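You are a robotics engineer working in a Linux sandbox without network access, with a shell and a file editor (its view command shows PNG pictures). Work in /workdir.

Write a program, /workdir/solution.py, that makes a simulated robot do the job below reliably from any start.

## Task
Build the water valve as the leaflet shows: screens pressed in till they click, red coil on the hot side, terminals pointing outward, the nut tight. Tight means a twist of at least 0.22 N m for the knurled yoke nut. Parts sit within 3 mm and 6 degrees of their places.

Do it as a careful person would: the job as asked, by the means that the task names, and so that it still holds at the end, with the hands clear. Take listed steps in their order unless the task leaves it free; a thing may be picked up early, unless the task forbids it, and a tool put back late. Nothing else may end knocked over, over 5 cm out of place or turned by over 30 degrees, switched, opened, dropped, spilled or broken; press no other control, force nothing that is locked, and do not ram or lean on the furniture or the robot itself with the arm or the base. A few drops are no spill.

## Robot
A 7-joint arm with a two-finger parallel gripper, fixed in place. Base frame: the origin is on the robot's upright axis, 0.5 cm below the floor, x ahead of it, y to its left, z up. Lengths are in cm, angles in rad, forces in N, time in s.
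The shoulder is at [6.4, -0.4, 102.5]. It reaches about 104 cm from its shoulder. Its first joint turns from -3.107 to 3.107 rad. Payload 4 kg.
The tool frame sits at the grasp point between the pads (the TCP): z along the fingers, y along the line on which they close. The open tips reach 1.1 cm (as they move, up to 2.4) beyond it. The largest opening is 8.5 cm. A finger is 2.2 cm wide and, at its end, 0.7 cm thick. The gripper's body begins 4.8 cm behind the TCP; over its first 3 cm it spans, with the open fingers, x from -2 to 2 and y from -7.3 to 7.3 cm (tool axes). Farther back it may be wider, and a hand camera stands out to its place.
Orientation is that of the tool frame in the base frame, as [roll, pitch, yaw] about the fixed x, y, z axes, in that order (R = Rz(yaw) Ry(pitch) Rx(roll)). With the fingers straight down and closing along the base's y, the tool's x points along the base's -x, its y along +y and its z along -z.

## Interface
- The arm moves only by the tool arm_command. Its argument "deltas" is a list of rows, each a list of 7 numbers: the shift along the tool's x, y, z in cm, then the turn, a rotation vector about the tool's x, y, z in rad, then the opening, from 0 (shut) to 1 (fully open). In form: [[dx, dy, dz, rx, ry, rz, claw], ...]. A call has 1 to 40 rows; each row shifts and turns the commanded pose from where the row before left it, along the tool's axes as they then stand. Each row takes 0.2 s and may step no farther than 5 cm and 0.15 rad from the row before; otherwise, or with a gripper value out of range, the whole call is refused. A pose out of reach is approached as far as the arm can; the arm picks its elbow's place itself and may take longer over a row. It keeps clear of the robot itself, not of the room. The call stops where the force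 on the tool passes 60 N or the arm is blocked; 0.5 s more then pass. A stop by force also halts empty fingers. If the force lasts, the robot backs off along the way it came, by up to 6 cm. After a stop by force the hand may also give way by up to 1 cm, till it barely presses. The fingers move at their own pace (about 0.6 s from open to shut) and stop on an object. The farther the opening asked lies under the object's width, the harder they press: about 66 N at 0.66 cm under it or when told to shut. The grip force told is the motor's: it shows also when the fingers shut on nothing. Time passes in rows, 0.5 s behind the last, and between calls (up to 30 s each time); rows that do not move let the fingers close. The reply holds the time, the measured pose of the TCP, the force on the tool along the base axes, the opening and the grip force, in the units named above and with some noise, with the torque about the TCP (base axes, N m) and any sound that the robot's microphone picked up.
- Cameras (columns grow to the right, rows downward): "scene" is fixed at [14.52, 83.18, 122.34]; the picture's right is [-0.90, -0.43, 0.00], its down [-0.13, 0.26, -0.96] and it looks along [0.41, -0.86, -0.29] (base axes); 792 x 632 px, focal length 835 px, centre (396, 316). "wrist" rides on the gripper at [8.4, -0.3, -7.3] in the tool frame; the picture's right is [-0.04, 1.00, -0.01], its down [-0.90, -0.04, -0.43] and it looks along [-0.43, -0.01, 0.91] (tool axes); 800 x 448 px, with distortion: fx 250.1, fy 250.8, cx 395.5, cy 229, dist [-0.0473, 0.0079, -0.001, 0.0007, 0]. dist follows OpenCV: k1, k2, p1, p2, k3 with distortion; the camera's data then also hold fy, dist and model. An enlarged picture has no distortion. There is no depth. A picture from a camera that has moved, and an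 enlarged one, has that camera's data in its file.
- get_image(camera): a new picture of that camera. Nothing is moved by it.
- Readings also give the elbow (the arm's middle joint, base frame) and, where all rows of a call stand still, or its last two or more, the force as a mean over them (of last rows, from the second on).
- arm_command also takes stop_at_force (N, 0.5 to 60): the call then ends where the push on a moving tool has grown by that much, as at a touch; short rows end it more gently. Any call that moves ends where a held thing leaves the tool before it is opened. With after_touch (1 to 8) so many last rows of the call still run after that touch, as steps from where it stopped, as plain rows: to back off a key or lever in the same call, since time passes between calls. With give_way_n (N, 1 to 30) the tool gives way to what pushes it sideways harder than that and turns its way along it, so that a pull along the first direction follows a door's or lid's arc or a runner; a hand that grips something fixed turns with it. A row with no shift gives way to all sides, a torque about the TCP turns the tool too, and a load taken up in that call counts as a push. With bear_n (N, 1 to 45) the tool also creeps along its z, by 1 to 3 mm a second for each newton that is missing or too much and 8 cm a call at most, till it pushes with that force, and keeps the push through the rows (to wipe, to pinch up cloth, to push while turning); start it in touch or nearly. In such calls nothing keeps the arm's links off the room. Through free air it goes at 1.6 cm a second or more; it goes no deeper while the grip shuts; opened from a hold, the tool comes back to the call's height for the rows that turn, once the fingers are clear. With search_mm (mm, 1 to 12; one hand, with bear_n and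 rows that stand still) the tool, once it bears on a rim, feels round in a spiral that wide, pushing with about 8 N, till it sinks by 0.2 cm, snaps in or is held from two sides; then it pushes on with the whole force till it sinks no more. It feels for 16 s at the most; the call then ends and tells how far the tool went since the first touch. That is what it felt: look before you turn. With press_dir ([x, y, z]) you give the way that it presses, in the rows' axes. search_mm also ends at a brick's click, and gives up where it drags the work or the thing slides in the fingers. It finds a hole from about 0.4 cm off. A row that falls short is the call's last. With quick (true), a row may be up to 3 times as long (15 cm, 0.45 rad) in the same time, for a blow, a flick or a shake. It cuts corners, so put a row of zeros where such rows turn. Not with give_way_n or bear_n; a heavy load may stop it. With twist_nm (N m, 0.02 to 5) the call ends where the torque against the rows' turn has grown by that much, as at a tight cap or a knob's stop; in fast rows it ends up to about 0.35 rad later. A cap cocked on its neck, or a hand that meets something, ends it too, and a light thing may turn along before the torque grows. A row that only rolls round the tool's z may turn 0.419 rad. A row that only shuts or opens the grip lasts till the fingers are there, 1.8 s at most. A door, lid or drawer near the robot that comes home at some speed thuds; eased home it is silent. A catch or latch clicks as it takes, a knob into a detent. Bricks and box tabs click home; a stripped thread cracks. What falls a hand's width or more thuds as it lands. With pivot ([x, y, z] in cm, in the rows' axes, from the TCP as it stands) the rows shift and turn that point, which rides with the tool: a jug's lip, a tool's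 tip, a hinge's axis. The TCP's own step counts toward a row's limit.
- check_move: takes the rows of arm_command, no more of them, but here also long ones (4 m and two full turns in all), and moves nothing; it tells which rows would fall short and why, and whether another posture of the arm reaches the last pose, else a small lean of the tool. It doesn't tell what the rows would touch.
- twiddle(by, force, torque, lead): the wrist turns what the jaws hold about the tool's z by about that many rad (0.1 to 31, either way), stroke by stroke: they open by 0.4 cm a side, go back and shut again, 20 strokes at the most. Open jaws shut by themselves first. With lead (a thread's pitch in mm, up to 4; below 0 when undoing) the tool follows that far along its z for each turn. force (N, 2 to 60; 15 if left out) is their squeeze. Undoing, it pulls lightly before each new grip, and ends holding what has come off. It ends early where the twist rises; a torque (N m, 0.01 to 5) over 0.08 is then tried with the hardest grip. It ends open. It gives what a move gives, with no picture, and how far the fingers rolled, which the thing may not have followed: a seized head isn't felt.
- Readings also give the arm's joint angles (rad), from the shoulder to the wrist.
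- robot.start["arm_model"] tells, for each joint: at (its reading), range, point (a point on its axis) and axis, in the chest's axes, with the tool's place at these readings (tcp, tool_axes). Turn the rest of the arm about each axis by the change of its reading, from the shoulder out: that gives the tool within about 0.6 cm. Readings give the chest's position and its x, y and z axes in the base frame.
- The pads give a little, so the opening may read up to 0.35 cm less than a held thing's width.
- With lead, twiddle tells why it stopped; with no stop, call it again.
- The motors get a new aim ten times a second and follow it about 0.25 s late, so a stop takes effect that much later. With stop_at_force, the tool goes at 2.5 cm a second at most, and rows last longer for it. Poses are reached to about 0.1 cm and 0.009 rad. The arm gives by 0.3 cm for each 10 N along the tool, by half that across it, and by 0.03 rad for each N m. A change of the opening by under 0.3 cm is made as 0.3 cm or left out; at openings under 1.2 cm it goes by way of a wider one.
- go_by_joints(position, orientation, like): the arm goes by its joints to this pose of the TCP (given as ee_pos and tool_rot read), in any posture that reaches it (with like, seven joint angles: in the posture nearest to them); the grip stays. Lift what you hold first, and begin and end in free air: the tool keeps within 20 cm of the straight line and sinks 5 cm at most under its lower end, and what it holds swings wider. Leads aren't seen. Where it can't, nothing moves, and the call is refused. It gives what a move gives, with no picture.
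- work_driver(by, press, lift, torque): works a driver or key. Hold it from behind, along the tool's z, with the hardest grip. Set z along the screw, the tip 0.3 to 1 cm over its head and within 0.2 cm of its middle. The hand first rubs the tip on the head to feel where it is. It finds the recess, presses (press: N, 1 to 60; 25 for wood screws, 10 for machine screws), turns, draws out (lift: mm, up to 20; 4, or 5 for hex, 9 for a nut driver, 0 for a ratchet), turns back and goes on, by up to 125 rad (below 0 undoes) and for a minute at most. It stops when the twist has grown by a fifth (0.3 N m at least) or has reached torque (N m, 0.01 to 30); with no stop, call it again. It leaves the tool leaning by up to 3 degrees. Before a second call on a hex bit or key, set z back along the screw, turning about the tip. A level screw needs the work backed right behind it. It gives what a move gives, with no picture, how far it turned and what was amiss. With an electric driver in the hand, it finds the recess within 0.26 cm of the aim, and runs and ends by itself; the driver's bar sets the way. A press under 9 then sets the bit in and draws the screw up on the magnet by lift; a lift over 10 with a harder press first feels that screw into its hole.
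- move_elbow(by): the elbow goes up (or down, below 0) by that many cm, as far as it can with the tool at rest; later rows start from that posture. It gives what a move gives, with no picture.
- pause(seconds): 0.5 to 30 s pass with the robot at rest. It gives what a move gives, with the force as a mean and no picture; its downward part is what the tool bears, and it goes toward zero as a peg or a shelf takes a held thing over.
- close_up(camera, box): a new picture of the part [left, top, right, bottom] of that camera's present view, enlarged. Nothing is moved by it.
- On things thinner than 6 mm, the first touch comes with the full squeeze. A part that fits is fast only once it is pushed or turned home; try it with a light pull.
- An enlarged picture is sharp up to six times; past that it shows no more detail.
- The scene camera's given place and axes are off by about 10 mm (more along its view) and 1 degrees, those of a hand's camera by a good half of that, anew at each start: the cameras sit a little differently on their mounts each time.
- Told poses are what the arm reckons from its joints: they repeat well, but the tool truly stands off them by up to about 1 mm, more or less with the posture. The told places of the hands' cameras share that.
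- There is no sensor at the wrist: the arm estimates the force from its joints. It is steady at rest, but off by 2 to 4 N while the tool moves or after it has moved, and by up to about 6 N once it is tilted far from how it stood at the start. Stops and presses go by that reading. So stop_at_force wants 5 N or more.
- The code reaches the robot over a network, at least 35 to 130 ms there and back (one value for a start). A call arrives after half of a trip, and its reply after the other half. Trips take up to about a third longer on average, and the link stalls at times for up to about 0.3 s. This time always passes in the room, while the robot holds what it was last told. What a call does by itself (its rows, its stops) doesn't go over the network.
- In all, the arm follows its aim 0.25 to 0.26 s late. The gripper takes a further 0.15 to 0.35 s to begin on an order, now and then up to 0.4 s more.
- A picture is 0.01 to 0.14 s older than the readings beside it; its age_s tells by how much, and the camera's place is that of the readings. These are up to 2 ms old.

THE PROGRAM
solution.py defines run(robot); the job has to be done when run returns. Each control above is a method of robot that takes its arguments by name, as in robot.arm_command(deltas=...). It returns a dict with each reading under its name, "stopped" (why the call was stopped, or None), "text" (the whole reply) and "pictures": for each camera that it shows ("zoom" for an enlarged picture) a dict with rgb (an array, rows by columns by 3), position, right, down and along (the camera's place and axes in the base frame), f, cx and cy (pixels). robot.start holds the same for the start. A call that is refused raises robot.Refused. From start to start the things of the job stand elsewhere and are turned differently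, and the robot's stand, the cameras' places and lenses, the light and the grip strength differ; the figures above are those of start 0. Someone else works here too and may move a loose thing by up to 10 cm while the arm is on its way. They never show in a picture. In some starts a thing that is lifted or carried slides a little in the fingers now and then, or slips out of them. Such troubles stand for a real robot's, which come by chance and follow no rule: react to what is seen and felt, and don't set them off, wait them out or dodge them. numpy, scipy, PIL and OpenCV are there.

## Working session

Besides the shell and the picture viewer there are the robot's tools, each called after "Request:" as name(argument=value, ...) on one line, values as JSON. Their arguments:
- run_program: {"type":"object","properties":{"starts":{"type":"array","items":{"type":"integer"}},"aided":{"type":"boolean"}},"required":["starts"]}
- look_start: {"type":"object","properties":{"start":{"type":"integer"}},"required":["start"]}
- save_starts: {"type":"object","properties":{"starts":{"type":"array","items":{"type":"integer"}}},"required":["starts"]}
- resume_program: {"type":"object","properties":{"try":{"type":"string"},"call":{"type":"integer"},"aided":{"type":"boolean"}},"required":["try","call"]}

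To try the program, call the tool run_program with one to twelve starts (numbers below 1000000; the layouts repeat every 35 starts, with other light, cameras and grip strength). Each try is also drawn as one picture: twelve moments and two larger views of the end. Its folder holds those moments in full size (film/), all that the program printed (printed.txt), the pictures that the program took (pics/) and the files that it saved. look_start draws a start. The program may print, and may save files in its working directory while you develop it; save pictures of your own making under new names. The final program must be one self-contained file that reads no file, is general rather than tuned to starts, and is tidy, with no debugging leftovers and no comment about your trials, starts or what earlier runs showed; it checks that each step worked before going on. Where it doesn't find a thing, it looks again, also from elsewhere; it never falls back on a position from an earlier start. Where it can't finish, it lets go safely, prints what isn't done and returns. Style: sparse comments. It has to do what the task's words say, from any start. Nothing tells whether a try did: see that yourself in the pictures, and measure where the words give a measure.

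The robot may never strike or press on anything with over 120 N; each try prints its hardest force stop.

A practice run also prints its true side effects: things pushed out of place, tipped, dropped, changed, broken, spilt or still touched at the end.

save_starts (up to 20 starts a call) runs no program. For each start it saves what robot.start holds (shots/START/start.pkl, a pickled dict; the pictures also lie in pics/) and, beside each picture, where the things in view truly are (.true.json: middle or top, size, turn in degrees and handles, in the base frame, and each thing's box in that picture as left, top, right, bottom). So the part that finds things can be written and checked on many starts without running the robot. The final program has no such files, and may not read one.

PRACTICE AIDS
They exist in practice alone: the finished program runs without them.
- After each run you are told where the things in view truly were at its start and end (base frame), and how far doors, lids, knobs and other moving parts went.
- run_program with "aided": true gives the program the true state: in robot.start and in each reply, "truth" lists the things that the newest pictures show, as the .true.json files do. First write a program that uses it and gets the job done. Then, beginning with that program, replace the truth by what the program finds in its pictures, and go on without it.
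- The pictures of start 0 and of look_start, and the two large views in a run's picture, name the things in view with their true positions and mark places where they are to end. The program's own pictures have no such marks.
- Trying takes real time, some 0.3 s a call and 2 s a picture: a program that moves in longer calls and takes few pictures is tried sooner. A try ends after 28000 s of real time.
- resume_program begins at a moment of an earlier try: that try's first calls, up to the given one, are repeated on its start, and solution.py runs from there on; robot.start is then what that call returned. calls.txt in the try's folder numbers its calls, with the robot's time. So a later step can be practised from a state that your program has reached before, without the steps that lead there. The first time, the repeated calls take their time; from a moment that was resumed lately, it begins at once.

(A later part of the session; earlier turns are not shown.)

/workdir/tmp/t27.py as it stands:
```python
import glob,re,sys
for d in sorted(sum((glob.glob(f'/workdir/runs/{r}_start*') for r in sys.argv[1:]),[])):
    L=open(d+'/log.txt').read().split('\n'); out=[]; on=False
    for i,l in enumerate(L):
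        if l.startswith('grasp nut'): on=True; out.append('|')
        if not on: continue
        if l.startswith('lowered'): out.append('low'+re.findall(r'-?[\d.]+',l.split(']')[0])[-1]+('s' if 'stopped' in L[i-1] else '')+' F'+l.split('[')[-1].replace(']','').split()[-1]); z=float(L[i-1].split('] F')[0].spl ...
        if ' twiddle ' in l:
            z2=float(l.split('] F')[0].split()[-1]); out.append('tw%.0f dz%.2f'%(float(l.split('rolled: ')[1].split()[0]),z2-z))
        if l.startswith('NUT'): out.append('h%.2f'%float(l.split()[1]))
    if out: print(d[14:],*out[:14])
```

```bash
cd /workdir && cat src/80_find.py src/45_thing.py
```

```text
# ---------------------------------------------------------------- finding the parts

class Finder(Workplace):
    """Keeps the list of the loose parts up to date."""
    SURE, FAIR, LIKELY = .73, .62, .5

    def __init__(self, robot):
        super().__init__(robot)
        self.mistaken = []
        self.last_seen = None

    def neighbours(self, place):
        return [thing for thing in self.things() if norm(thing.middle - place) < thing.radius + 5]

    def has_room(self, thing):
        core = thing.middle + .7 * (thing.corners - thing.middle)
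        return all((other.distance(core) < -.1).mean() < .15 and norm(other.middle - thing.middle) > .9
                   for other in self.neighbours(thing.middle))

    def best_guess(self, views, place, kinds, reach):
        """The likeliest thing near a place, in a list. An upright plunger is so small that much looks like one."""
        found = recognise(views, place, kinds, self.valve.scale, reach, self.neighbours(place))
        for thing in found:
            thing.score -= .22 * (thing.kind == 'plunger' and thing.tilt < .1)
            thing.score -= .1 * sum(old.kind == thing.kind and norm(old.middle - thing.middle) < 1.5 for old in self.mistaken)
        log('guess', place, found[:3])  #D
        return sorted(filter(self.has_room, found), key=lambda thing: -thing.score)[:1]

    def look_down_on(self, place):
        eye = (self.arm.pose @ self.mount)[:3, 3]
        goal = self.overhead(max(norm((place - self.arm.shoulder)[:2]) - 4, 40), self.arm.azimuth(place), 45)
        if norm(eye - (goal @ self.mount)[:3, 3]) > 7:
            self.arm.opening = WIDEST
            self.travel(goal)
        return self.close_view(place + UP, 8.5)

    def survey(self, needed, wide=None):
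        """Looks on the table, then on the valve's plate, for those of the needed parts that are not known."""
        def missing():
            known = [thing.kind for thing in self.loose]
            kinds = [kind for kind in RESTS if known.count(kind) < needed.count(kind)]
            return kinds + ['rack'] * ('plunger' in kinds and 'rack' not in known)

        def accept(least):
            for thing in sorted(guesses, key=lambda thing: -thing.score):
                if thing.score > least and thing.kind in missing() and self.has_room(thing):
                    guesses.remove(thing)
                    self.loose.append(thing)
                    if thing.kind == 'rack':
                        self.look_in_rack(thing)

        def promise(spot):
            strength, place, _ = spot
            away = 0 if self.last_seen is None else min(norm((place - self.last_seen)[:2]), 30)
            return min(strength, .5) + .1 * strength - .015 * away - .02 * max(self.radius(place) - 80, 0)

        def examine(place, kinds, reach):
            kinds = [kind for kind in kinds if all(norm(place - other) > 1.2 for other in examined[kind])]
            if kinds and self.radius(place) < 95:
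                covering = [view for view in views[-6:] if view.inside(view.project(place + circle(6.5, 0, n=8))).all()]
                views.extend([] if covering else [self.look_down_on(place)])
                guesses.extend(self.best_guess((covering or views)[-1:], place, kinds, reach))
                for kind in kinds:
                    examined[kind].append(place)
                accept(self.SURE)

        if not missing():
            return
        guesses, views, examined = [], [], defaultdict(list)
        spots = sorted(self.table.spots(wide or self.sweep(7, 5), self.valve), key=promise, reverse=True)
        for _, place, colours in spots:
            if all(thing.distance(place + np.outer((.3, 1.3, 2.5), UP)).min() > .8 for thing in self.loose):
                examine(place, [kind for kind in missing() if SHAPES[kind].colour in colours], 2)
        accept(self.FAIR)
        if missing():
            guesses += self.search_plate(missing())
            accept(self.FAIR)
        for strength, place, _ in spots:
            if strength > .25:
                examine(place, missing(), 4)
        accept(self.LIKELY)
        self.table.leave_out(self.loose, 1.3)
        log('SURVEY', self.loose)  #D

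    def search_plate(self, kinds):
        middle = apply(self.valve.frame, (-2.2, 0, 2))
        self.arm.opening = WIDEST
        views = self.views_around(middle, 11 * self.valve.scale[0], 20, self.arm.azimuth(middle) + np.array([-1., PI, 1.]))
        places = [(x, y, PLATE_TOP) for x in (-7.5, -2.5, 3) for y in (-6, 0, 6)]
        places += [(-2.6, y, z) for y in (-SIDE, SIDE) for z in (2.4, 4.5, 7.5)]
        return [thing for place in apply(self.valve.frame, places) for kind in kinds
                for thing in self.best_guess(views, place, [kind], 3.5)]

    def look_closely(self, thing, yaw):
        """Measures a loose thing from two sides, ending at this yaw; gives it, if it is there, and the views."""
        self.arm.opening = 5.5
        first = yaw - np.copysign(1.9, self.arm.wind(tool_pose(thing.middle, yaw)))
        views = self.views_around(thing.middle, thing.radius + 1.2, 9, (first, yaw))
        self.loose.remove(thing)
        self.last_seen = thing.middle
        others = self.neighbours(thing.middle)
        turn = .1 * (thing.kind not in ROUND or thing.tilt > .1)
        found = [with_colour(refine(thing, views, (.3, .3, .2, 0, 0, turn), (.5,) + FINE, others), views)]
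        if found[0].score < .8 or thing.tilt > .01:
            place = np.r_[thing.middle[:2], thing.corners[:, 2].min()]
            found += filter(self.has_room, recognise(views, place, [thing.kind], thing.scale, 2, others))
        best = max(found, key=lambda one: one.score + .03 * (one is found[0]))
        leaning = with_colour(refine(best, views, (.3,) * 6, (.25, .2) + FINE, others), views)
        log('close', thing, '->', found[:3], leaning)  #D
        if leaning.score > best.score + .06:
            best = leaning
        if best.score < self.LIKELY + .03:
            self.mistaken.append(thing)
            return None, views
        self.loose.append(best)
        return best, views

    def look_in_rack(self, rack):
        rack, views = self.look_closely(rack, self.arm.azimuth(rack.middle) + 2.2)
        for x in (-RACK_HOLE, RACK_HOLE) if rack else ():
            plunger = Thing('plunger', frame(apply(rack.frame, (x, 0, .4))), rack.scale)
            plunger = refine(plunger, views, (.05, .05, .05, 0, 0, 0), others=[rack])
            log('in rack', plunger)  #D
            if plunger.score > .5:
                self.loose = [thing for thing in self.loose if thing is rack or norm(thing.middle - plunger.middle) > 2]
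                self.loose.append(plunger)

    def seat(self, kind, side):
        x, foot, _ = SEATS[kind]
        place = apply(self.valve.stretch, (x, side * SIDE, foot))
        return Thing(kind, self.valve.pose @ frame(place) @ spin(PI / 2 * (side or 1)), self.valve.scale)

    def seen_seated(self, step, views, lift=0.):
        """The part in its seat, if these views show it there."""
        seat = self.seat(*step)
        seat.pose = raised(seat.pose, lift)
        spread = (.04, .04, .1, 0, 0, 0) if step[0] == 'nut' else (.06, .06, .03, .01, .01, .02)
        part = refine(seat, views, spread, FINE[1:], self.things([self.fitted.get(step)] + self.loose))
        log('seated?', step, round(part.score, 2), part.middle - self.seat(*step).middle)  #D
        return part if part.score > .58 and norm(part.middle - seat.middle) < .25 else None

    def seen_askew(self, step, views):
        """The part, if these views show it caught on the way into its seat."""
        seat, others = self.seat(*step), self.things(self.loose)
        _, foot, mouth = SEATS[step[0]]
        turns = np.r_[np.zeros((1, 3)), circle(.2, 0, n=6), circle(.45, 0, n=8)]
        found = [refine(seat.moved(lift * UP, turn, seat.pose[:3, 3]), views, (.3, .3, .3, .15, .15, .1), (.4,) + FINE, others)
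                 for lift in np.arange(.1, mouth - foot + .5, .6) for turn in turns]
        part = max(found, key=lambda one: one.score)
        log('askew?', part, part.middle - seat.middle)  #D
        return part if part.score > .62 else None

    def seat_views(self, step):
        seat = self.seat(*step)
        self.arm.opening = 5.5
        yaws = bearing(self.valve.pose[:, 0]) + np.array([-1.9, -.6]) * (step[1] or 1)
        return self.views_around(seat.middle, seat.radius + 1, 11, yaws)


# ---------------------------------------------------------------- recognising things

FINE = (.2, .12, .08, .05, .03, .02)


class Thing:
    """A part, the rack or the valve's body at a pose; scale holds the kit's factors across and upright."""

    def __init__(self, kind, pose, scale, score=0.):
        self.kind, self.pose, self.scale, self.score = kind, pose, scale, score
        self.shape = SHAPES[kind]
        self.stretch = np.diag([scale[0], scale[0], scale[1], 1])
        self.radius = self.shape.radius * max(scale)

    @property
    def frame(self):
        return self.pose @ self.stretch

    @property
    def middle(self):
        return apply(self.frame, self.shape.centre)

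    @property
    def corners(self):
        return apply(self.frame, self.shape.corners)

    @property
    def tilt(self):
        return np.arccos(np.clip(self.pose[2, 2], -1, 1))

    @property
    def grips(self):
        return [(axis, width * self.scale[int(axis == 2)], apply(self.stretch, point), bite * self.scale[1])
                for axis, width, point, bite in GRIPS[self.kind]]

    def __repr__(self): return f'{self.kind}{round(np.degrees(self.tilt))}:{self.score:.2f}@{np.round(self.middle, 1)}'  #D
    def at(self, pose, score=0.):
        return Thing(self.kind, pose, self.scale, score)

    def moved(self, shift, turn, about):
        return self.at(frame(about + shift, turn) @ frame(-about) @ self.pose)

    def distance(self, points):
        return self.shape.distance(apply(inv(self.frame), points)) * self.scale[0]

    def seen_in(self, view, others=()):
        camera = inv(view.pose)
        return view, self.shape, camera @ self.frame, view.covers + [(other.shape, camera @ other.frame) for other in others]


def refine(thing, views, spread, reaches=FINE, others=()):
    """The thing fitted to the edges; spread limits its shift and its turn. Its score tells the match."""
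    x = fit(lambda x: [thing.moved(x[:3], x[3:], thing.middle).seen_in(view, others) for view in views], spread, reaches)[0]
    found = thing.moved(x[:3], x[3:], thing.middle)
    matches = np.concatenate([edge_match(*found.seen_in(view, others)) for view in views])
    found.score = matches.sum() / max(len(matches), 25 * len(views))
    return found


def with_colour(thing, views):
    """Lets the colour count in a thing's score, and gives the benefit of a doubt to standing upright."""
    contrast = np.mean([Patch(view, thing).contrast(thing) for view in views])
    score = max(.7 * thing.score + .3 * contrast, thing.score - .12 if len(views) > 1 else 0)
    return thing.at(thing.pose, score + .08 / len(views) * (thing.tilt < .1))


def recognise(views, place, kinds, scale, reach, others=()):
    """Ways in which things of these kinds may lie near a place, the likeliest first."""
    found = []
    for kind, (tilt, roll) in [(kind, rest) for kind in kinds for rest in RESTS[kind]]:
        thing = Thing(kind, pitch(np.radians(tilt)) @ spin(np.radians(roll)), scale)
        thing.pose = frame(place - (*thing.middle[:2], thing.corners[:, 2].min() * (tilt != 0))) @ thing.pose
        count = 1 if kind in ROUND and tilt % 180 == 0 else 36
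        turned = [thing.moved(0, (0, 0, 2 * PI * i / count), thing.middle) for i in range(count)]
        patches = [Patch(view, thing, max(reach, .9 * thing.radius)) for view in views]
        guesses = [patch.best_place(one) for patch in patches for one in turned]
        several = len(views) > 1
        spread = (.3, .3, .4 * several, *[.05 * several * (tilt != 0)] * 2, .1 * (count > 1))
        thing = refine(max(guesses, key=lambda guess: guess.score), views, spread,
                       (.6,) * several + (.2,) + FINE, others)
        found.append(with_colour(thing, views))
    return sorted(found, key=lambda thing: -thing.score)
```

```bash
cd /workdir && cat src/50_arm.py src/70_cell.py
```

```text
# ---------------------------------------------------------------- arm

DOWN = np.diag([-1., 1., -1., 1.])
WIDEST = 8.5
LEANS = (0, .1, -.1, .2, -.2, .3, -.3, .45, -.45, .6, -.6, .75, .9, 1.05)


def tool_pose(place, yaw, lean=0.):
    """Fingers down; at yaw 0 the camera is on the -x side, and a positive lean lifts the camera."""
    return frame(place) @ spin(yaw) @ pitch(lean) @ DOWN


def yaw_and_swing(T):
    _, _, z, w = Rotation.from_matrix((T @ DOWN)[:3, :3]).as_quat()
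    yaw = 2 * np.arctan2(z, w)
    return yaw, rotvec(spin(-yaw) @ T @ DOWN)


def tip_reach(width):
    """How far the fingertips stand beyond the TCP at this opening."""
    return np.sqrt(5.72 ** 2 - (width / 2 - .55) ** 2) - 3.29


def hand_balls(width):
    """Balls (x, y, z, radius) in the tool's frame that enclose fingers, camera and wrist."""
    half, tip = width / 2, tip_reach(width)
    side = [(x, half + .33, tip - z, .4) for x in (-.7, 0, .7) for z in (.4, 1.2)]
    side += [(0, half + .7, tip - 2.5, .95), (0, half + .8, tip - 3.7, 1.05), (0, half + 1.5, tip - 5.3, 1.6),
             (0, 3.5 + .4 * half, -5.4, 2.), (0, 4.3 + .24 * half, -7.8, 2.), (5.5, 2.5, -17, 2.8)]
    middle = [(0, 0, -6.8, 2.), (0, 0, -11, 4.2), (0, 0, -15, 4.6), (0, 0, -20, 4.7), (0, 0, -25, 4.7),
              (0, 0, -31, 5.5), (9, 0, -8.8, 3.2), (6, 0, -12, 2.5)]
    return np.r_[side, np.multiply(side, (1, -1, 1, 1)), middle]


class Arm:
    """Moves the tool through absolute poses and keeps the latest readings."""

    def __init__(self, robot):
        self.robot, self.sounds = robot, ''
        self.note(robot.start)
        self.aim = self.pose.copy()
        self.opening = min(self.width, WIDEST)
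        model = robot.start['arm_model']
        joints = np.array(model['point'], float)
        self.shoulder = np.array(robot.start['chest position']) + (*joints[0, :2], joints[1, 2])
        self.links = norm(np.diff([joints[1], joints[3], joints[5], model['tcp']], axis=0), axis=1)

    def note(self, reply):
        self.reply = reply
        self.pose = frame(reply['ee_pos'], Rotation.from_euler('xyz', reply['tool_rot']).as_rotvec())
        self.force = np.array(reply['force'], float)
        self.width = reply['grip_width']
        self.sounds += ' '.join(line for line in reply.get('text', '').splitlines() if line.startswith('heard'))
        return reply

    def azimuth(self, place):
        return bearing(place[:2] - self.shoulder[:2])

    def limbs(self, poses):
        """Wrist and elbow, from the shoulder, when the tool is in these poses and the elbow is up."""
        upper, fore, hand = self.links
        wrist = poses[..., :3, 3] - hand * poses[..., :3, 2] - self.shoulder
        far = norm(wrist, axis=-1, keepdims=True)
        along = np.clip((upper ** 2 - fore ** 2 + far ** 2) / (2 * far), -upper, upper)
        above = unit(UP - wrist * wrist[..., 2:] / far ** 2)
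        return wrist, along * wrist / far + np.sqrt(upper ** 2 - along ** 2) * above

    def wind(self, poses):
        """About where the last joint stands."""
        wrist, elbow = self.limbs(poses)
        hinge, level = np.cross(unit(wrist - elbow), poses[..., :3, 2]), unit(np.cross(UP, wrist))
        hinge += np.maximum(.2 - dot(hinge, level), 0)[..., None] * level
        return np.arctan2(dot(hinge, poses[..., :3, 0]), -dot(hinge, poses[..., :3, 1]))

    def slack(self, poses):
        """How far poses lie inside what the arm reaches with its wrist bent down; below zero they are outside."""
        wrist, elbow = self.limbs(poses)
        far, forearm = norm(wrist, axis=-1), unit(wrist - elbow)
        bend = np.arccos(np.clip(dot(forearm, poses[..., :3, 2]), -1, 1))
        down = dot(np.cross(forearm, poses[..., :3, 2]), unit(np.cross(UP, wrist)))
        return np.min([sum(self.links[:2]) - 1.2 - far, far - 25.5, 20 * (2. - bend), 20 * (down - .2)], 0)

    def strain(self, poses):
        return 5 * np.maximum(-self.slack(poses), 0) + 40 * np.maximum(np.abs(self.wind(poses)) - 2.65, 0)

    def between(self, A, B, step=4., turn=.14):
        """Poses from A to B with the wrist on a straight line, turning the way that the last joint allows."""
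        (yaw, swing), (yaw_b, swing_b) = yaw_and_swing(A), yaw_and_swing(B)
        wind = self.wind(A)
        if A is self.aim:
            joint = self.reply['joint angles'][6]
            wind = joint + wrap(wind - joint)
        roll = self.wind(B) - wind + wrap(self.azimuth(B[:3, 3]) - self.azimuth(A[:3, 3]))
        roll += wrap(yaw_b - yaw - roll)
        hand = frame((0, 0, self.links[2]))
        a, b = (A @ inv(hand))[:3, 3], (B @ inv(hand))[:3, 3]

        def at(t):
            return frame(a + t * (b - a)) @ spin(yaw + t * roll) @ frame(turn=swing + t * (swing_b - swing)) @ DOWN @ hand

        length = 8 * norm(np.diff([at(t)[:3, 3] for t in np.linspace(0, 1, 9)], axis=0), axis=1).max()
        n = int(max(length / step, (abs(roll) + norm(swing_b - swing)) / turn)) + 1
        return [at(t) for t in np.arange(1, n + 1) / n]

    def send(self, poses, **options):
        """Runs through the poses; gives the reason if the arm stopped short."""
        for first in range(0, len(poses), 40):
            rows = []
            for T in poses[first:first + 40]:
                step = inv(self.aim) @ T
                rows.append([round(float(v), 6) for v in (*step[:3, 3], *rotvec(step), self.opening / WIDEST)])
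                self.aim = T
            stopped = self.note(self.robot.arm_command(deltas=rows, **options))['stopped']
            if stopped:
                self.aim = self.pose.copy()
                return stopped
        return None

    def go(self, *goals, step=4., **options):
        poses = [self.aim]
        for goal in goals:
            poses += self.between(poses[-1], goal, step)
        stopped = self.send(poses[1:] + [goals[-1]], **options)
        off = inv(self.aim) @ self.pose
        if norm(off[:3, 3]) > .2 or norm(rotvec(off)) > .012:
            self.aim = self.pose.copy()
        return stopped

    def tangled(self):
        first, _, third, _, fifth, sixth, _ = self.reply['joint angles']
        return max(abs(first - self.azimuth(self.pose[:3, 3])), abs(third), abs(fifth)) > 1.55 or sixth < 0

    def go_by_joints(self, T):
        usual = [float(self.azimuth(T[:3, 3])), .3, 0., 1., 0., 1.4, float(self.wind(T))]
        turn = Rotation.from_matrix(T[:3, :3]).as_euler('xyz')
        self.note(self.robot.go_by_joints(position=T[:3, 3].tolist(), orientation=turn.tolist(), like=usual))
        self.aim = self.pose.copy()

    def grip(self, opening):
        self.opening = float(np.clip(opening, 0, WIDEST))
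        self.send([self.aim] * 2)

    def twiddle(self, **options):
        stopped = self.note(self.robot.twiddle(**options))['stopped']
        self.aim, self.opening = self.pose.copy(), self.width
        return stopped


def open_sight(view, mount, width):
    """Mask of the pixels that the hand does not cover; mount is the camera's pose in the tool's frame."""
    mask = np.ones(view.rgb.shape[:2], np.uint8)
    ball = np.concatenate([circle(np.cos(a), np.sin(a), n=12) for a in np.linspace(-1.2, 1.2, 5)])
    for *centre, radius in hand_balls(width):
        if centre[0] < 4 and centre[2] > -12:
            points = apply(inv(mount), centre + (radius + 1.) * ball)
            uv = view.pixels(points[points[:, 2] > .5])
            if len(uv) > 2:
                cv2.fillConvexPoly(mask, cv2.convexHull(uv.astype(np.int32)), 0)
    return mask


# ---------------------------------------------------------------- getting about and looking

class Workplace:
    """Knows where things are, and takes the hand among them."""

    def __init__(self, robot):
        self.robot, self.arm = robot, Arm(robot)
        self.lens = View(robot.start['pictures']['wrist'])
        self.told_mount = inv(self.arm.pose) @ self.lens.told
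        self.fix = np.eye(4)
        self.table = Table(self.arm.shoulder, self.arm.pose[2, 3] - 32)
        self.valve = self.hot = None
        self.loose, self.fitted = [], {}
        self.held = None

    @property
    def mount(self):
        return self.told_mount @ self.fix

    def outward(self, place):
        return unit((place - self.arm.shoulder) * (1, 1, 0))

    def radius(self, places):
        return norm((places - self.arm.shoulder)[..., :2], axis=-1)

    def things(self, but=()):
        return [thing for thing in [self.valve] + self.loose + list(self.fitted.values()) if thing and thing not in but]

    def risk(self, poses, width, margin, skip=(), held=None):
        """For each pose of the tool, how much too near the arm (and what it holds) comes to anything."""
        poses, balls = np.asarray(poses), hand_balls(width)
        if held:
            balls = np.r_[balls, np.pad(held.corners[::1 + len(held.corners) // 40], ((0, 0), (0, 1)))]
        wrist, elbow = self.arm.limbs(poses)
        forearm = self.arm.shoulder + np.stack([wrist + t * (elbow - wrist) for t in (.2, .4, .6)], 1)
        points = np.concatenate([balls[:, :3] @ poses[:, :3, :3].transpose(0, 2, 1) + poses[:, None, :3, 3], forearm], 1)
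        points, radii = points.reshape(-1, 3), np.tile(np.r_[balls[:, 3], 5, 5, 5], len(poses))
        lack = self.table.z + .08 + .3 * (radii > 1.2) - points[:, 2]
        for thing in self.things(skip):
            near = norm(points - thing.middle, axis=1) < thing.radius + radii + margin
            if near.any():
                lack[near] = np.maximum(lack[near], margin - thing.distance(points[near]))
        rough = margin + (.5 + radii - self.table.distance(points)) / 2
        return np.maximum([lack + radii, rough], 0).reshape(2, len(poses), -1).max(2).sum(0)

    def within_reach(self, T):
        for _ in range(60):
            if self.arm.slack(T) >= 0:
                break
            far = norm((T[:3, 3] - self.arm.links[2] * T[:3, 2] - self.arm.shoulder)) > 35
            T = frame(self.outward(T[:3, 3]) * (-1 if far else 1)) @ T
        return T

    def safest_way(self, goal):
        arm, best = self.arm, (np.inf, None)
        lowest = 13 * (norm((goal - arm.aim)[:2, 3]) > 5)
        for height, radius in itertools.product((lowest, 15, 18, 22, 28, 35, 41), (None, 48, 36)):
            way = [self.within_reach(raised(T, max(self.table.z + height - T[2, 3], 0))) for T in (arm.aim, goal)]
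            if radius:
                inner = [frame(self.outward(T[:3, 3]) * min(radius - norm((T[:3, 3] - arm.shoulder)[:2]), 0)) @ T for T in way]
                way[1:1] = [self.within_reach(T) for T in inner]
            way = [T for T, later in zip(way, way[1:] + [goal]) if norm(T - later) > .5 and norm(T - arm.aim) > .5] + [goal]
            poses = [arm.aim]
            for T in way:
                poses += arm.between(poses[-1], T, step=2.)
            if len(poses) < best[0]:
                risk = self.risk(poses, max(arm.width, arm.opening), 2., held=self.held)
                cost = len(poses) + 25 * (risk ** 2 + risk ** 4).sum() + 2 * arm.strain(np.array(poses)).sum()
                best = min(best, (cost, way), key=lambda choice: choice[0])
        return best[1]

    def untangle(self):
        """If the arm has left its usual posture, gets it back high over the table."""
        arm = self.arm
        if arm.tangled():
            high = self.overhead(54, arm.azimuth(arm.pose[:3, 3]))
            arm.go(*self.safest_way(high))
            with suppress(self.robot.Refused):
                arm.go_by_joints(high)

    def travel(self, goal):
        """Takes the hand from free air to a pose in free air."""
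        arm = self.arm
        self.untangle()
        stopped = arm.go(*self.safest_way(goal), step=2.5 if self.held else 4.)
        if stopped or norm(arm.pose[:3, 3] - goal[:3, 3]) > 1.5:
            raise Failed(stopped or 'the arm did not get there')
        sag = arm.shoulder[2] + arm.limbs(goal)[1][2] - arm.reply['elbow'][2]
        if sag > 8 or abs(arm.wind(goal) - arm.reply['joint angles'][6]) > .9: log('POSTURE', sag, arm.wind(goal), arm.reply['joint angles'])  #D
        if sag > 10:
            arm.note(self.robot.move_elbow(by=float(sag)))

    def viewpoint(self, target, yaw, height):
        """A free pose that points the fingers at the target from about this height and yaw."""
        options = list(itertools.product((0, .3, -.3, .6, -.6, 1., -1., 1.5, -1.5, 2.2, -2.2),
                                         (0, .15, .3, .45, .6, .75, .9, -.2, -.4), (0, .25, -.25), (0, 5)))
        out = self.outward(target)
        poses = np.array([frame(target, lean * np.cross(out, UP) + aside * out) @ tool_pose((0, 0, height + more), yaw + turn)
                          for turn, lean, aside, more in options])
        costs = np.abs(options) @ (1, 2, 2.5, .15) + 4 * self.risk(poses, self.arm.opening, 1.5) + self.arm.strain(poses)
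        return self.within_reach(poses[costs.argmin()])

    def overhead(self, radius, azimuth, height=49.):
        """The pose in which the camera looks straight down from there."""
        T = tool_pose((0, 0, 0), azimuth - PI, .45)
        eye = (*(self.arm.shoulder[:2] + radius * np.array([np.cos(azimuth), np.sin(azimuth)])), self.table.z + height)
        return self.within_reach(frame(eye - (T @ self.mount)[:3, 3]) @ T)

    def wide_view(self):
        view = View(self.robot.get_image(camera='wrist')['pictures']['wrist'])
        view.pose = view.told @ self.fix
        view.open = open_sight(view, self.mount, self.arm.width)
        return view

    def close_view(self, target, radius):
        """An enlarged picture of the ball of this radius round the target."""
        lens = self.lens
        middle = apply(inv(self.arm.pose @ self.mount), target)
        rim = lens.pixels(middle + radius * unit(np.cross(middle, circle(1, 0, n=12))))
        half = np.minimum(max((np.ptp(rim, axis=0) / lens.size).max(), 1 / 6), .8) * lens.size / 2
        centre = np.clip((rim.min(0) + rim.max(0)) / 2, half, lens.size - half)
        box = [int(round(v)) for v in (*(centre - half), *(centre + half))]
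        view = View(self.robot.close_up(camera='wrist', box=box)['pictures']['zoom'])
        view.pose = view.told @ self.fix
        view.width = self.arm.width
        view.covers = [(finger_cover(view.width), inv(self.mount))]
        return view

    def views_around(self, target, radius, height, yaws):
        views = []
        for yaw in yaws:
            self.travel(self.viewpoint(target, yaw, height))
            views.append(self.close_view(target, radius))
        return views

    def finger_view(self):
        return self.close_view(apply(self.arm.pose, (0, 0, 1.5)), 2)

    def find_valve(self, attempt):
        arm, table = self.arm, self.table
        points = table.level(table.z, 4).reshape(-1, 3)
        points = points[norm((points - arm.shoulder)[:, :2], axis=1) < 80]
        ahead = arm.azimuth(np.average(points, 0, self.lens.sample(self.lens.colours['table'], points) + 1e-9))
        arm.opening = WIDEST
        arm.go(self.within_reach(raised(arm.aim, max(table.z + 36.5 - arm.aim[2, 3], 0))))
        self.untangle()
        views = []
        for radius, turn in ((56, -.3), (60, 0), (56, .3), (62, .7), (45, .2), (62, -.7)):
            arm.go(self.overhead(radius - 3 * attempt, ahead + turn * (-1) ** attempt))
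            views.append(self.wide_view())
            if len(views) >= 3 + attempt:
                table.find_height(views)
                self.valve = table.find_valve(views)
                if self.valve:
                    return
        raise Failed('the valve body was not found')

    def sweep(self, outer, inner):
        """So many wide views from two arcs over the table."""
        ahead, views = self.arm.azimuth(self.valve.middle), []
        farthest = norm(((self.overhead(70, ahead) @ self.mount)[:3, 3] - self.arm.shoulder)[:2])
        self.arm.opening = WIDEST
        for radius, turns in ((farthest, np.linspace(.8, -.8, outer)), (47, np.linspace(-.85, .85, inner))):
            for i, turn in enumerate(turns):
                (self.arm.go if views else self.travel)(self.overhead(radius - 5 * (i % 2), ahead + turn))
                views.append(self.wide_view())
        return views

    def calibrate(self, views, finger_views, reaches):
        """Fits the valve's pose and size together with the true place of the camera on the hand."""
        valve = self.valve

        def valve_at(x):
            return Thing('valve', frame(x[6:9]) @ valve.pose @ spin(x[9]), np.add(valve.scale, x[10:12]))

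        def scene(x):
            fix, body = frame(x[:3], x[3:6]), valve_at(x).frame
            items = [(view, valve.shape, inv(view.told @ fix @ frame((*x[12 + 2 * i:14 + 2 * i], 0))) @ body, ())
                     for i, view in enumerate(views)]
            return items + [(view, shape, inv(self.told_mount @ fix), ()) for view, shape in fingers]

        fingers = [(view, finger_shape(view.width)) for view in finger_views]
        spread = [.5, .5, 1.] + [.012] * 3 + [1, 1, 1, .1, .1, .06] + [.015] * (2 * len(views))
        start = np.r_[self.fix[:3, 3], rotvec(self.fix), np.zeros(len(spread) - 6)]
        x, shares = fit(scene, spread, reaches, start)
        self.fix, self.valve = frame(x[:3], x[3:6]), valve_at(x)
        self.table.z = self.valve.pose[2, 3]
        for view in views:
            view.pose = view.told @ self.fix
        log('calibrate', x[:6], self.valve.scale, self.table.z, shares)  #D
        return shares[:len(views)].min() > .62

    def measure_valve(self, height, yaws, views, finger_views, reaches):
        """Adds views of the valve and of the fingers from these sides, and calibrates on all."""
        self.arm.opening = 4.5
        middle = apply(self.valve.frame, (-2.2, 0, 2))
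        for yaw in yaws:
            views += self.views_around(middle, 8.5 * self.valve.scale[0], height, [self.arm.azimuth(middle) + yaw])
            finger_views.append(self.finger_view())
        for _ in range(3):
            if self.calibrate(views, [], reaches + (.2, .15, .1, .07, .05, .04, .03)):
                return self.calibrate(views, finger_views, (.3, .12, .1, .07, .05, .04, .03, .02, .02))
        return False

    def get_bearings(self, attempt):
        """Finds the valve, its hot side and the obstacles; gives wide views of the whole table."""
        self.fix, self.valve = np.eye(4), None
        self.find_valve(attempt)
        views, finger_views = [self.close_view(apply(self.valve.frame, (-2.2, 0, 2)), 11)], []
        if not self.measure_valve(35, (-1.3, 1.3), views, finger_views, (3, 3, 1.5, .6)):
            raise Failed('the valve body was not recognised')
        wide = self.sweep(19, 13)
        self.table.map_obstacles(wide)
        self.table.leave_out([self.valve], 2.2)
        if not any(self.measure_valve(14, yaws, views[:], finger_views[:], (1., .5)) for yaws in ((1.6, -1.6), (-.9, .9))):
            raise Failed('the valve body could not be measured')
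        for view in wide:
            view.pose = view.told @ self.fix
        band = circle(1.5, 3.27, INLET_X, SIDE)
        self.hot = max((1, -1), key=lambda side: sum(
            view.sample(view.colours['red'] - view.colours['blue'], apply(self.valve.frame, band * (1, side, 1))).sum()
            for view in views))
        pickle.dump((self.fix, self.valve.pose, self.valve.scale), open('cal.pkl', 'wb')); np.save('H.npy', self.table.relief); log('hot', self.hot)  #D
        return wide
```

```bash
cd /workdir && cat src/30_parts.py src/60_room.py; cat dev/drv_fault.py dev/drv_main.py dev/build.sh
```

```text
# ---------------------------------------------------------------- the kit, at a scale of one

SIDE, INLET_X, RACK_HOLE = 3., -5.2, 2.2
PLATE_TOP, BOWL_FLOOR, BOWL_RIM, INLET_RIM, STUD_TOP = .4, 3., 3.8, 5.2, 8.9


def valve_shape():
    shape = Shape(step=.15).box((-3.8, -1.6), (-6, 6), (.4, .8), edges=False)
    shape.box((-1, 1), (-3, 3), (.4, 2.4), edges=False).box((0, 4.8), (-.8, .8), (.8, 2.4), edges=False)
    shape.cylinder(.3, 4.2, STUD_TOP, rims=())
    for y in (-SIDE, SIDE):
        shape.box((INLET_X, 0), (y - 1, y + 1), (.4, 2.4), edges=False)
        shape.cylinder(1.56, .4, BOWL_RIM, 0, y, rims=(1,), bore=1.2).ring(1.145, 3.67, 0, y).ring(.177, BOWL_FLOOR, 0, y)
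        shape.cylinder(1.35, .4, 5.17, INLET_X, y, rims=(1,), bore=1.1).ring(1.022, 5.1, INLET_X, y)
        shape.cylinder(1.6, 2.87, 3.27, INLET_X, y)
        shape.line(*[(-7.9 + .7 * a, y + 1.8 * b, .41) for a, b in ((1, 1), (1, -1), (-1, -1), (-1, 1), (1, 1))])
    shape.step = .5
    return shape.box((-9, 4.6), (-8, 8), (0, .31))


def coil_shape(colour):
    shape = Shape(colour, .2).box((-1.43, 1.43), (-1.33, 1.33), (.03, 2.53))
    shape.box((1.43, 2.09), (-.98, .98), (.9, 1.96))
    for y in (-.55, .55):
        shape.box((2.1, 3.), (y - .03, y + .03), (1.1, 1.7))
    shape.step = .07
    return shape.ring(.643, 2.6).ring(.643, 0)


def yoke_shape():
    shape = Shape('grey', .2).box((-4.4, 4.4), (-1.2, 1.2), (0, .2), edges=False)
    for side in (-1, 1):
        shape.box((-4.38, 4.38), (side * 1.11, side * 1.3), (.03, 1.05))
        for z in (0, .2):
            shape.line((side * 4.4, -1.1, z), (side * 4.4, 1.1, z))
    shape.step = .08
    for radius, x in ((.685, -SIDE), (.375, 0), (.685, SIDE)):
        shape.ring(radius, .2, x).ring(radius, 0, x)
    return shape


SHAPES = {
    'valve': valve_shape(),
    'screen': Shape('yellow').cylinder(.995, .09, .59).ring(.79, .59)
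                     .box((-.725, .725), (-.145, .145), (.57, 1.97)),
    'diaphragm': Shape('black').cylinder(1.123, 0, .2, rims=(1,))
                        .cylinder(.6, .2, 1.7, rims=(1,), bore=.42).ring(.36, 1.63),
    'plunger': Shape('grey', .08).cylinder(.33, .1, 2.7).ring(.265, 2.8).ring(.265, 0),
    'guide': Shape('yellow').cylinder(1.1, .07, 1.9).cylinder(.6, 1.9, 5.3).ring(.4, 5.5),
    'red coil': coil_shape('red'),
    'blue coil': coil_shape('blue'),
    'yoke': yoke_shape(),
    'nut': Shape('black').cylinder(.8, 0, 1.45, rims=(0,)).cylinder(1.39, 1.48, 2.43, rims=(0,))
                  .ring(1.342, 2.5).ring(.327, 2.5).ring(.327, 0),
    'rack': Shape('grey', .2).box((-4, 4), (-1.6, 1.6), (0, 1.4)).ring(.39, 1.4, -RACK_HOLE).ring(.39, 1.4, RACK_HOLE),
}

# Ways to hold a part, the one for fitting first: closing axis (None on a round face), width,
# the point between the pads and how far the fingertips go past it.
COIL_GRIPS = [(1, 2.8, (0, 0, 1.4), .8), (0, 4.5, (.75, 0, 1.4), .7), (2, 2.6, (0, 0, 1.3), .7)]
GRIPS = {
    'screen': [(1, .3, (0, 0, 1.6), .4), (None, 2., (0, 0, .4), .3)],
    'diaphragm': [(None, 1.2, (0, 0, 1.35), .38), (None, 2.24, (0, 0, .15), .4)],
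    'plunger': [(None, .66, (0, 0, 2.25), .6), (None, .66, (0, 0, 2.2), .2)],
    'guide': [(None, 1.2, (0, 0, 4.), .9), (None, 1.2, (0, 0, 3.6), .5), (None, 2.2, (0, 0, 1.3), .7)],
    'red coil': COIL_GRIPS,
    'blue coil': COIL_GRIPS,
    'yoke': [(1, 2.6, (0, 0, .6), .35), (2, 1.1, (0, .6, .55), 1.), (2, 1.1, (0, -.6, .55), 1.)],
    'nut': [(None, 2.8, (0, 0, 1.95), .5), (None, 1.6, (0, 0, .6), .5)],
}

# In the valve's frame: x of the seat, the height of the part's foot there, and where the way in begins.
SEATS = {
    'screen': (INLET_X, 4.4, INLET_RIM), 'diaphragm': (0, BOWL_FLOOR, BOWL_RIM), 'plunger': (0, 3.8, 4.7),
    'guide': (0, 3.25, 6.6), 'red coil': (0, 5.15, 8.75), 'blue coil': (0, 5.15, 8.75), 'yoke': (0, 7.75, STUD_TOP),
    'nut': (0, 7.95, STUD_TOP),
}

# Ways in which a thing can lie: its tilt, and its roll about its own axis, in degrees.
COIL_RESTS = [(0, 0), (180, 0), (90, 90), (90, -90), (-90, 0)]
RESTS = {
    'screen': [(0, 0), (121, 90), (100, 0), (90, 45), (90, 90), (90, 135)], 'diaphragm': [(0, 0), (109, 0), (180, 0)],
    'plunger': [(0, 0), (90, 0)], 'guide': [(0, 0), (97, 0)], 'red coil': COIL_RESTS, 'blue coil': COIL_RESTS,
    'yoke': [(0, 0), (180, 0), (90, 90)], 'nut': [(0, 0), (90, 0), (68, 0), (180, 0)], 'rack': [(0, 0)],
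}
ROUND = ('diaphragm', 'plunger', 'guide', 'nut')
TOPPLES_AT = {'plunger': .12, 'guide': .35, 'nut': .35, 'red coil': .6, 'blue coil': .6}


def finger_shape(width):
    """The two fingers, in the tool's frame."""
    shape, tip = Shape(), tip_reach(width)
    for side in (-1, 1):
        inner, outer = side * width / 2, side * (width / 2 + .65)
        shape.line((1.1, outer, tip - 1.6), (1.1, outer, tip - .5)).line((-1.1, inner, tip - 3.3), (-1.1, inner, tip - .5))
        shape.line((.96, inner, tip - .14), (.96, outer, tip - .14)).line((-.6, inner, tip), (.6, inner, tip))
    return shape


def finger_cover(width):
    shape, tip = Shape(), tip_reach(width)
    for side in (-1, 1):
        shape.box((-1.15, 1.1), side * (width / 2 + np.array([-.05, .72])), (tip - 6, tip), edges=False)
        shape.box((-1, 1), side * (width / 2 + np.array([.3, 1.5])), (tip - 6, tip - 1.6), edges=False)
    return shape


# ---------------------------------------------------------------- the table and what stands on it

def disc(diameter):
    return cv2.getStructuringElement(cv2.MORPH_ELLIPSE, (int(diameter) | 1,) * 2)


class Table:
    """The table's top as wide views from above show it."""
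    CELL = .4

    def __init__(self, shoulder, z):
        self.shoulder, self.z = shoulder, z
        self.corner = shoulder[:2] + (-30, -104)
        self.cells = self.corner + self.CELL * np.stack(np.mgrid[:340, :520], -1)
        self.bare = self.relief = self.gap = None

    def level(self, z, every=1):
        cells = self.cells[::every, ::every]
        return np.dstack([cells, np.full(cells.shape[:2], z)])

    def flatten(self, views, z, colours):
        """Maps of colours on the level z, taken mostly from the views that are straight above."""
        points, sums, total = self.level(z), 0, 1e-4
        for view in views:
            layers = view.sample(np.dstack([view.open] + [view.colours[colour] for colour in colours]), points)
            weight = layers[..., :1] * unit(view.pose[:3, 3] - points)[..., 2:] ** 10
            sums, total = sums + weight * layers[..., 1:], total + weight
        return np.moveaxis(sums / total, -1, 0).astype(np.float32)

    def spots(self, views, valve):
        """Small patches of colour on the table: strength, place and colours of each."""
        colours = ('yellow', 'red', 'blue', 'black', 'grey')
        bare, *maps = self.flatten(views, self.z + 1, ('table',) + colours)
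        points = self.level(self.z)
        plate = valve.distance(points) < .4
        labels, _ = ndimage.label(cv2.morphologyEx(np.uint8((bare > .5) | plate), cv2.MORPH_OPEN, disc(3)))
        top = np.uint8(labels == np.bincount(labels[labels > 0]).argmax())
        self.bare = ndimage.distance_transform_edt(top & ~plate, self.CELL)
        top = cv2.morphologyEx(np.uint8(ndimage.binary_fill_holes(top)), cv2.MORPH_CLOSE, disc(9 / self.CELL)) > 0
        maps = [cv2.morphologyEx(layer, cv2.MORPH_TOPHAT, disc(6 / self.CELL)) * (top & ~plate) for layer in maps]
        maps = np.array([cv2.GaussianBlur(layer, (0, 0), .7 / self.CELL) for layer in maps])
        peaks = (maps > .09) & (maps == [cv2.dilate(layer, disc(3.5 / self.CELL)) for layer in maps])
        return [(maps[k, i, j], points[i, j], list(itertools.compress(colours, maps[:, i, j] > .05)))
                for k, i, j in np.argwhere(peaks)]

    def find_height(self, views):
        """The level on which the outlines in all views coincide."""
        borders = [cv2.GaussianBlur(cv2.morphologyEx(view.colours['table'], cv2.MORPH_GRADIENT, disc(3)), (0, 0), 1.5)
                   * view.open for view in views]

        def agreement(z):
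            maps = np.array([view.sample(border, self.level(z, 2)) for view, border in zip(views, borders)])
            return (maps.sum(0) ** 2).sum() / (maps ** 2).sum()

        for offsets in (np.arange(-12, 12.1, 1.), np.arange(-1, 1.1, .25)):
            self.z = max(self.z + offsets, key=agreement)

    def find_valve(self, views):
        """The valve's body, roughly: the plate with red and blue marks in the right places."""
        points = self.level(self.z + .3)
        bare = sum(view.sample(view.colours['table'] * view.open, points) for view in views)
        taken = np.uint8(bare < .3 * sum(view.sample(view.open, points) for view in views))
        count, labels = cv2.connectedComponents(cv2.morphologyEx(taken, cv2.MORPH_OPEN, disc(7 / self.CELL)))
        labelled = np.array([(x, y, .4) for x in (-8.4, -7.9, -7.4) for y in (1.6, 2.5, 3.5, 4.4)])
        marks = np.r_[labelled, circle(1.5, 3.2, INLET_X, SIDE)]
        found = [(.03, None)]
        for i in range(1, count):
            (x, y), sides, angle = cv2.minAreaRect(self.cells[labels == i].astype(np.float32))
            if min(sides) < 10 or max(sides) > 23:
                continue
            for quarter in range(4):
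                scale = np.sqrt((labels == i).sum() * self.CELL ** 2 + 10) / 14.75
                pose = frame((x, y, self.z)) @ spin(np.radians(angle) + quarter * PI / 2) @ frame((2.2 * scale, 0, 0))
                points = apply(pose, np.r_[marks, marks * (1, -1, 1)] * (scale, scale, 1))
                found.append((np.mean([view.sample(view.colours['red'] + view.colours['blue'], points) for view in views]),
                              Thing('valve', pose, (scale, 1.))))
        return max(found, key=lambda f: f[0])[1]

    def stereo(self, first, second):
        """Points on the edges that two wide views from the same height both show."""
        base = first.pose[:3, 3] - second.pose[:3, 3]
        focal, half, most = 200., 400, 128
        across = unit(np.cross(UP, base))
        axes = np.array([-unit(base), across, np.cross(-unit(base), across)])

        def rays(v, u):
            return np.stack([(u - half) / focal, (v - half) / focal, np.ones(u.shape)], -1) @ axes

        images, shown = [], []
        for view in (first, second):
            uv = view.project(view.pose[:3, 3] + 10 * rays(*np.mgrid[1.5:2 * half:4, 1.5:2 * half:4]))
            uv = cv2.resize(np.float32(uv), None, fx=4, fy=4)
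            images.append(cv2.remap(np.uint8(100 * (view.log - 3.2)), uv, None, cv2.INTER_LINEAR))
            shown.append(cv2.erode(cv2.remap(view.open, uv, None, cv2.INTER_NEAREST), disc(9)) > 0)
        matcher = cv2.StereoSGBM_create(0, most, 5, P1=400, P2=1600, disp12MaxDiff=1, preFilterCap=31,
                                        uniquenessRatio=15, speckleWindowSize=40, speckleRange=1)
        shift = matcher.compute(*images) / 16
        slope = [np.abs(cv2.Sobel(image, cv2.CV_32F, 1, 0)).max(-1) for image in images]
        other = np.abs(cv2.Sobel(images[0], cv2.CV_32F, 0, 1)).max(-1)
        v, u = np.nonzero(shown[0] & (shift > 8) & (slope[0] > 32) & (slope[0] > .45 * other))
        match = np.maximum(np.round(u - shift[v, u]).astype(int), 0)
        good = shown[1][v, match] & (slope[1][v, match] > 24)
        return (first.pose[:3, 3] + rays(v, u) * (focal * norm(base) / shift[v, u])[:, None])[good]

    def seen_through(self, views, points):
        """For each point, the share of the views that show plain table in its direction."""
        plain = sum(view.sample(cv2.erode(view.colours['table'], disc(5)) * view.open, points) for view in views)
        return plain / (sum(view.sample(view.open, points) for view in views) + 1)

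    def heights(self, views):
        """The heights of whatever stands on the table, where at least three pairs of views agree."""
        shape, size = (*self.cells[::2, ::2].shape[:2], 44), 2 * self.CELL
        votes, hits = np.zeros(shape, np.uint8), np.zeros(shape, bool)
        for first, second in itertools.combinations(views, 2):
            if 3 < norm(first.pose[:3, 3] - second.pose[:3, 3]) < 12.5:
                index = np.round((self.stereo(first, second) - (*self.corner, self.z)) / size).astype(int)
                hit = np.zeros(shape, bool)
                hit[tuple(index[((index >= 0) & (index < shape)).all(1)].T)] = True
                votes += ndimage.maximum_filter(hit, 3)
                hits |= hit
        solid = hits & (votes >= 3)
        solid[..., :4] = False
        labels, _ = ndimage.label(ndimage.maximum_filter(solid, 2), np.ones((3, 3, 3)))
        labels, through = labels[solid], self.seen_through(views, np.argwhere(solid) * size + (*self.corner, self.z))
        counts = np.bincount(labels)
        solid[solid] = ((counts >= 8) & (np.bincount(labels, through) < .6 * counts))[labels]
        return (solid * np.arange(shape[2]) * size).max(-1).astype(np.float32)

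    def map_obstacles(self, views):
        """Keeps the heights of whatever is larger than a part."""
        heights = self.heights(views)
        large = cv2.morphologyEx(np.uint8(self.flatten(views, self.z + 1, ['table'])[0] < .5), cv2.MORPH_OPEN, disc(7 / self.CELL))
        self.relief = heights * ((heights > 7.5) | (cv2.dilate(large, disc(5))[::2, ::2] > 0))

    def leave_out(self, things, margin):
        """Strikes things of known shape from the obstacles, and works out the distances to the rest."""
        size, heights = 2 * self.CELL, self.relief
        for thing in things:
            heights *= thing.distance(np.dstack([self.cells[::2, ::2], self.z + heights])) > margin
            low, high = np.sort(thing.corners[:, 2])[[0, -1]]
            heights *= (self.z + heights > high + 2 * margin) | (thing.distance(self.level(low, 2)) > .5)
        levels = np.arange(50, dtype=np.float32)[:, None, None]
        solid = np.uint8(cv2.morphologyEx(heights, cv2.MORPH_CLOSE, disc(7)) > (levels + .01) * size)
        outside, inside = (np.array([cv2.distanceTransform(layer, cv2.DIST_L2, 5) for layer in mask]).clip(0, 99)
                           for mask in (1 - solid, solid))
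        outside = np.array([np.hypot(outside, levels - level).min(0) for level in levels])
        self.gap = np.moveaxis(np.maximum(outside - 1, 0) - inside, 0, -1) * size

    def distance(self, points):
        """Distance to the obstacles and to the robot's own column."""
        column = norm(np.maximum(points - self.shoulder, (-np.inf, -np.inf, 0)), axis=1) - 11
        if self.gap is None:
            return column
        index = (points - (*self.corner, self.z)) / (2 * self.CELL)
        return np.minimum(ndimage.map_coordinates(self.gap, index.T, order=1, mode='nearest'), column)

_rng = None; _done = set(); _insert = Handler.insert; _press = Builder.press
def _faulty(self, seat, depth):
    global _rng
    if _rng is None: _rng = np.random.default_rng(int(abs(self.robot.start['ee_pos'][0]) * 1000))
    key = (seat.kind, round(seat.middle[1])); arm = self.arm
    if key not in _done:
        _done.add(key)
        if _rng.random() < .3 and self.well_held(seat):
            goal = seat.pose @ spin(self.way_in(seat, self.held)[0])
            poses = [arm.aim]
            for T in self.safest_way(raised(goal @ inv(self.held.pose), depth + 2)): poses += arm.between(poses[-1], T, 2.5)
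            n = min(len(poses), int(_rng.uniform(.1, .7) * len(poses)) + 1)
            arm.send(poses[1:n] + [poses[n - 1]])
            o = arm.opening; arm.grip(arm.width + .8); arm.grip(o)
            log('MISHAP INJECTED', seat.kind, n, len(poses), apply(inv(self.valve.pose), arm.pose[:3, 3]))
            self.check_held()
    return _insert(self, seat, depth)
Handler.insert = _faulty
def _lazy(self, new=1):
    if 'press' not in _done and self.held:
        _done.add('press')
        if _rng.random() < .0: log('MISHAP INJECTED no press'); return self.clicked()
    return _press(self, new)
Builder.press = _lazy
_run = run
def run(robot):
    r = Spy(robot); t0 = _t.time()
    try: _run(r)
    finally: pickle.dump(r.pics, open('pics.pkl', 'wb')); log('END real', round(_t.time() - t0), 'cpu', round(_t.process_time()), 'pics', len(r.pics), 'MB', __import__('resource').getrusage(0).ru_maxrss // 1024)
#!/bin/sh
cd /workdir
if [ -n "$1" ]; then cat src/*.py > solution.py; echo "import pickle" >> solution.py; for f in "$@"; do cat dev/drv_$f.py >> solution.py; done
else cat src/*.py | grep -v '#D$' > solution.py; fi
python3 -m py_compile solution.py
```

```bash
cd /workdir && grep -n "" runs/017_start37/log.txt | sed -n 1,5p; awk '$1>=265 && $1<=310' runs/017_start37/log.txt | cut -c1-260 | head -70; ls runs/017_start37 runs/017_start37/film | head -40
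```

```text
1:# 1 arm_com 3  1.2 [27.76, 39.65, 108.53] F [-1.0, -1.7, -0.2] Tz -0.08 w 8.51 0.1 q7 2.066 el 142
2:# 2 arm_com 28  7.3 [57.12, -9.29, 110.85] F [-0.9, 0.1, 1.9] Tz -0.06 w 8.51 0.0 q7 0.206 el 144
3:# 3 PIC 0 get_image 
4:# 4 arm_com 6  9.3 [61.56, 6.83, 110.8] F [0.3, -1.2, 0.3] Tz 0.06 w 8.51 0.1 q7 0.223 el 143
5:# 5 PIC 1 get_image 
runs/017_start37:
H.npy
cal.pkl
calls.txt
film
film.png
log.txt
pics
pics.pkl
printed.txt
solution.py
start.pkl

runs/017_start37/film:
00_0s.png
01_35s.png
02_51s.png
03_75s.png
04_116s.png
05_146s.png
06_177s.png
07_223s.png
08_308s.png
09_386s.png
10_462s.png
11_564s.png
```

```bash
cd /workdir && cat dev/drv_log.py; cat dev/sum.sh; cat tmp/t24.py; python3 tmp/t27.py 017 | cut -c1-220 | head -70
```

```text
import time as _t
np.set_printoptions(suppress=True, linewidth=220, precision=3)
_log = open('log.txt', 'w')
def log(*a): print(*a, file=_log, flush=True)
class Spy:
    def __init__(s, r): s.r = r; s.start = r.start; s.n = 0; s.tag = ''; s.truth = r.start.get('truth'); s.last = r.start; pickle.dump({k: v for k, v in r.start.items() if k != 'pictures'}, open('start.pkl', 'wb')); s.pics = []
    def __getattr__(s, name):
        def call(**kw):
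            s.n += 1
            try: o = getattr(s.r, name)(**kw)
            except s.r.Refused as e:
                log('#', s.n, name, 'REFUSED', e); raise
            if o.get('pictures'):
                s.truth = o.get('truth'); s.pics.append(dict(n=s.n, tag=s.tag, truth=s.truth, width=s.last['grip_width'], pos=s.last['ee_pos'])); pickle.dump(s.pics, open('pics.pkl', 'wb'))
                log('#', s.n, 'PIC', len(s.pics) - 1, name, s.tag)
            elif 'ee_pos' in o:
                s.last = o
                known = ('time', 'ee_pos', 'tool_rot', 'force', 'torque', 'grip_', 'joint', 'elbow', 'chest', 'mean')
                extra = [l for l in o['text'].split('\n') if not l.startswith(known)]
                log('#', s.n, name[:7], len(kw.get('deltas', ())), {k: v for k, v in kw.items() if k != 'deltas'} or '', o['time'], o['ee_pos'], 'F', o['force'], 'Tz', o['torque'][2], 'w', o['grip_width'], o['grip_force'], 'q7', o['joint angles'][6], 'el', round(o['elbow'][2]), *extra)
            return o
        return s.r.Refused if name == 'Refused' else call
#!/bin/bash
# usage: dev/sum.sh RUN
for d in $(ls -d /workdir/runs/$1_start* | sort -V); do
echo "== $(basename $d) $(tail -1 $d/log.txt | cut -c1-60) | $(tail -1 $d/printed.txt 2>/dev/null| cut -c1-90) | guesses $(grep -c ^guess $d/log.txt) | $(grep ^TWIST $d/log.txt | tail -1 | cut -d] -f1)"
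awk '/^=====/{st=$2 $3 $4} /^MISHAP|^SET DOWN|^askew|^lowered 3|REFUSED|heard: (pop|crack)/{print "   " NR, st, substr($0,1,75)}' $d/log.txt | head -${2:-14}
done
import pickle,sys
d=f'/workdir/runs/{sys.argv[1]}'; name=sys.argv[2]; P=pickle.load(open(d+'/pics.pkl','rb')); seen=set()
for i,p in enumerate(P):
    for t in p['truth'] or []:
        if name in t['name']:
            k=(tuple(t['centre']),t['yaw'],t['tilt'])
            if k not in seen: seen.add(k); print(i,'call',p['n'],p['tag'],k)
017_start17 | low0.081s F0.9 tw13 dz-0.28 h0.44 tw17 dz-0.33 h0.18 tw8 dz-0.71 h0.08
017_start24 | low0.033 F6.1 tw13 dz-0.34 h0.45 tw17 dz-0.60 h0.19 tw9 dz-0.81 h0.06
017_start32 | low-0.03 F2.7 tw13 dz-0.26 h0.46 tw17 dz-0.39 h0.16 tw5 dz-0.86 h0.08
017_start33 | low-0.096 F2.4 tw13 dz-0.13 h0.30 tw17 dz-0.64 h0.05 tw3 dz-0.75 h0.02
017_start35 | low-0.072s F1.6 tw14 dz-0.32 h0.35 tw16 dz-0.37 h0.07
017_start36 | | low-0.134 F4.6 tw14 dz-0.14 h0.21 tw14 dz-0.28 h0.07
017_start38 | | | low0.164s F-1.4 tw13 dz-0.29 h0.50 tw17 dz-0.88 h0.23 tw10 dz-1.02 h-0.02
```

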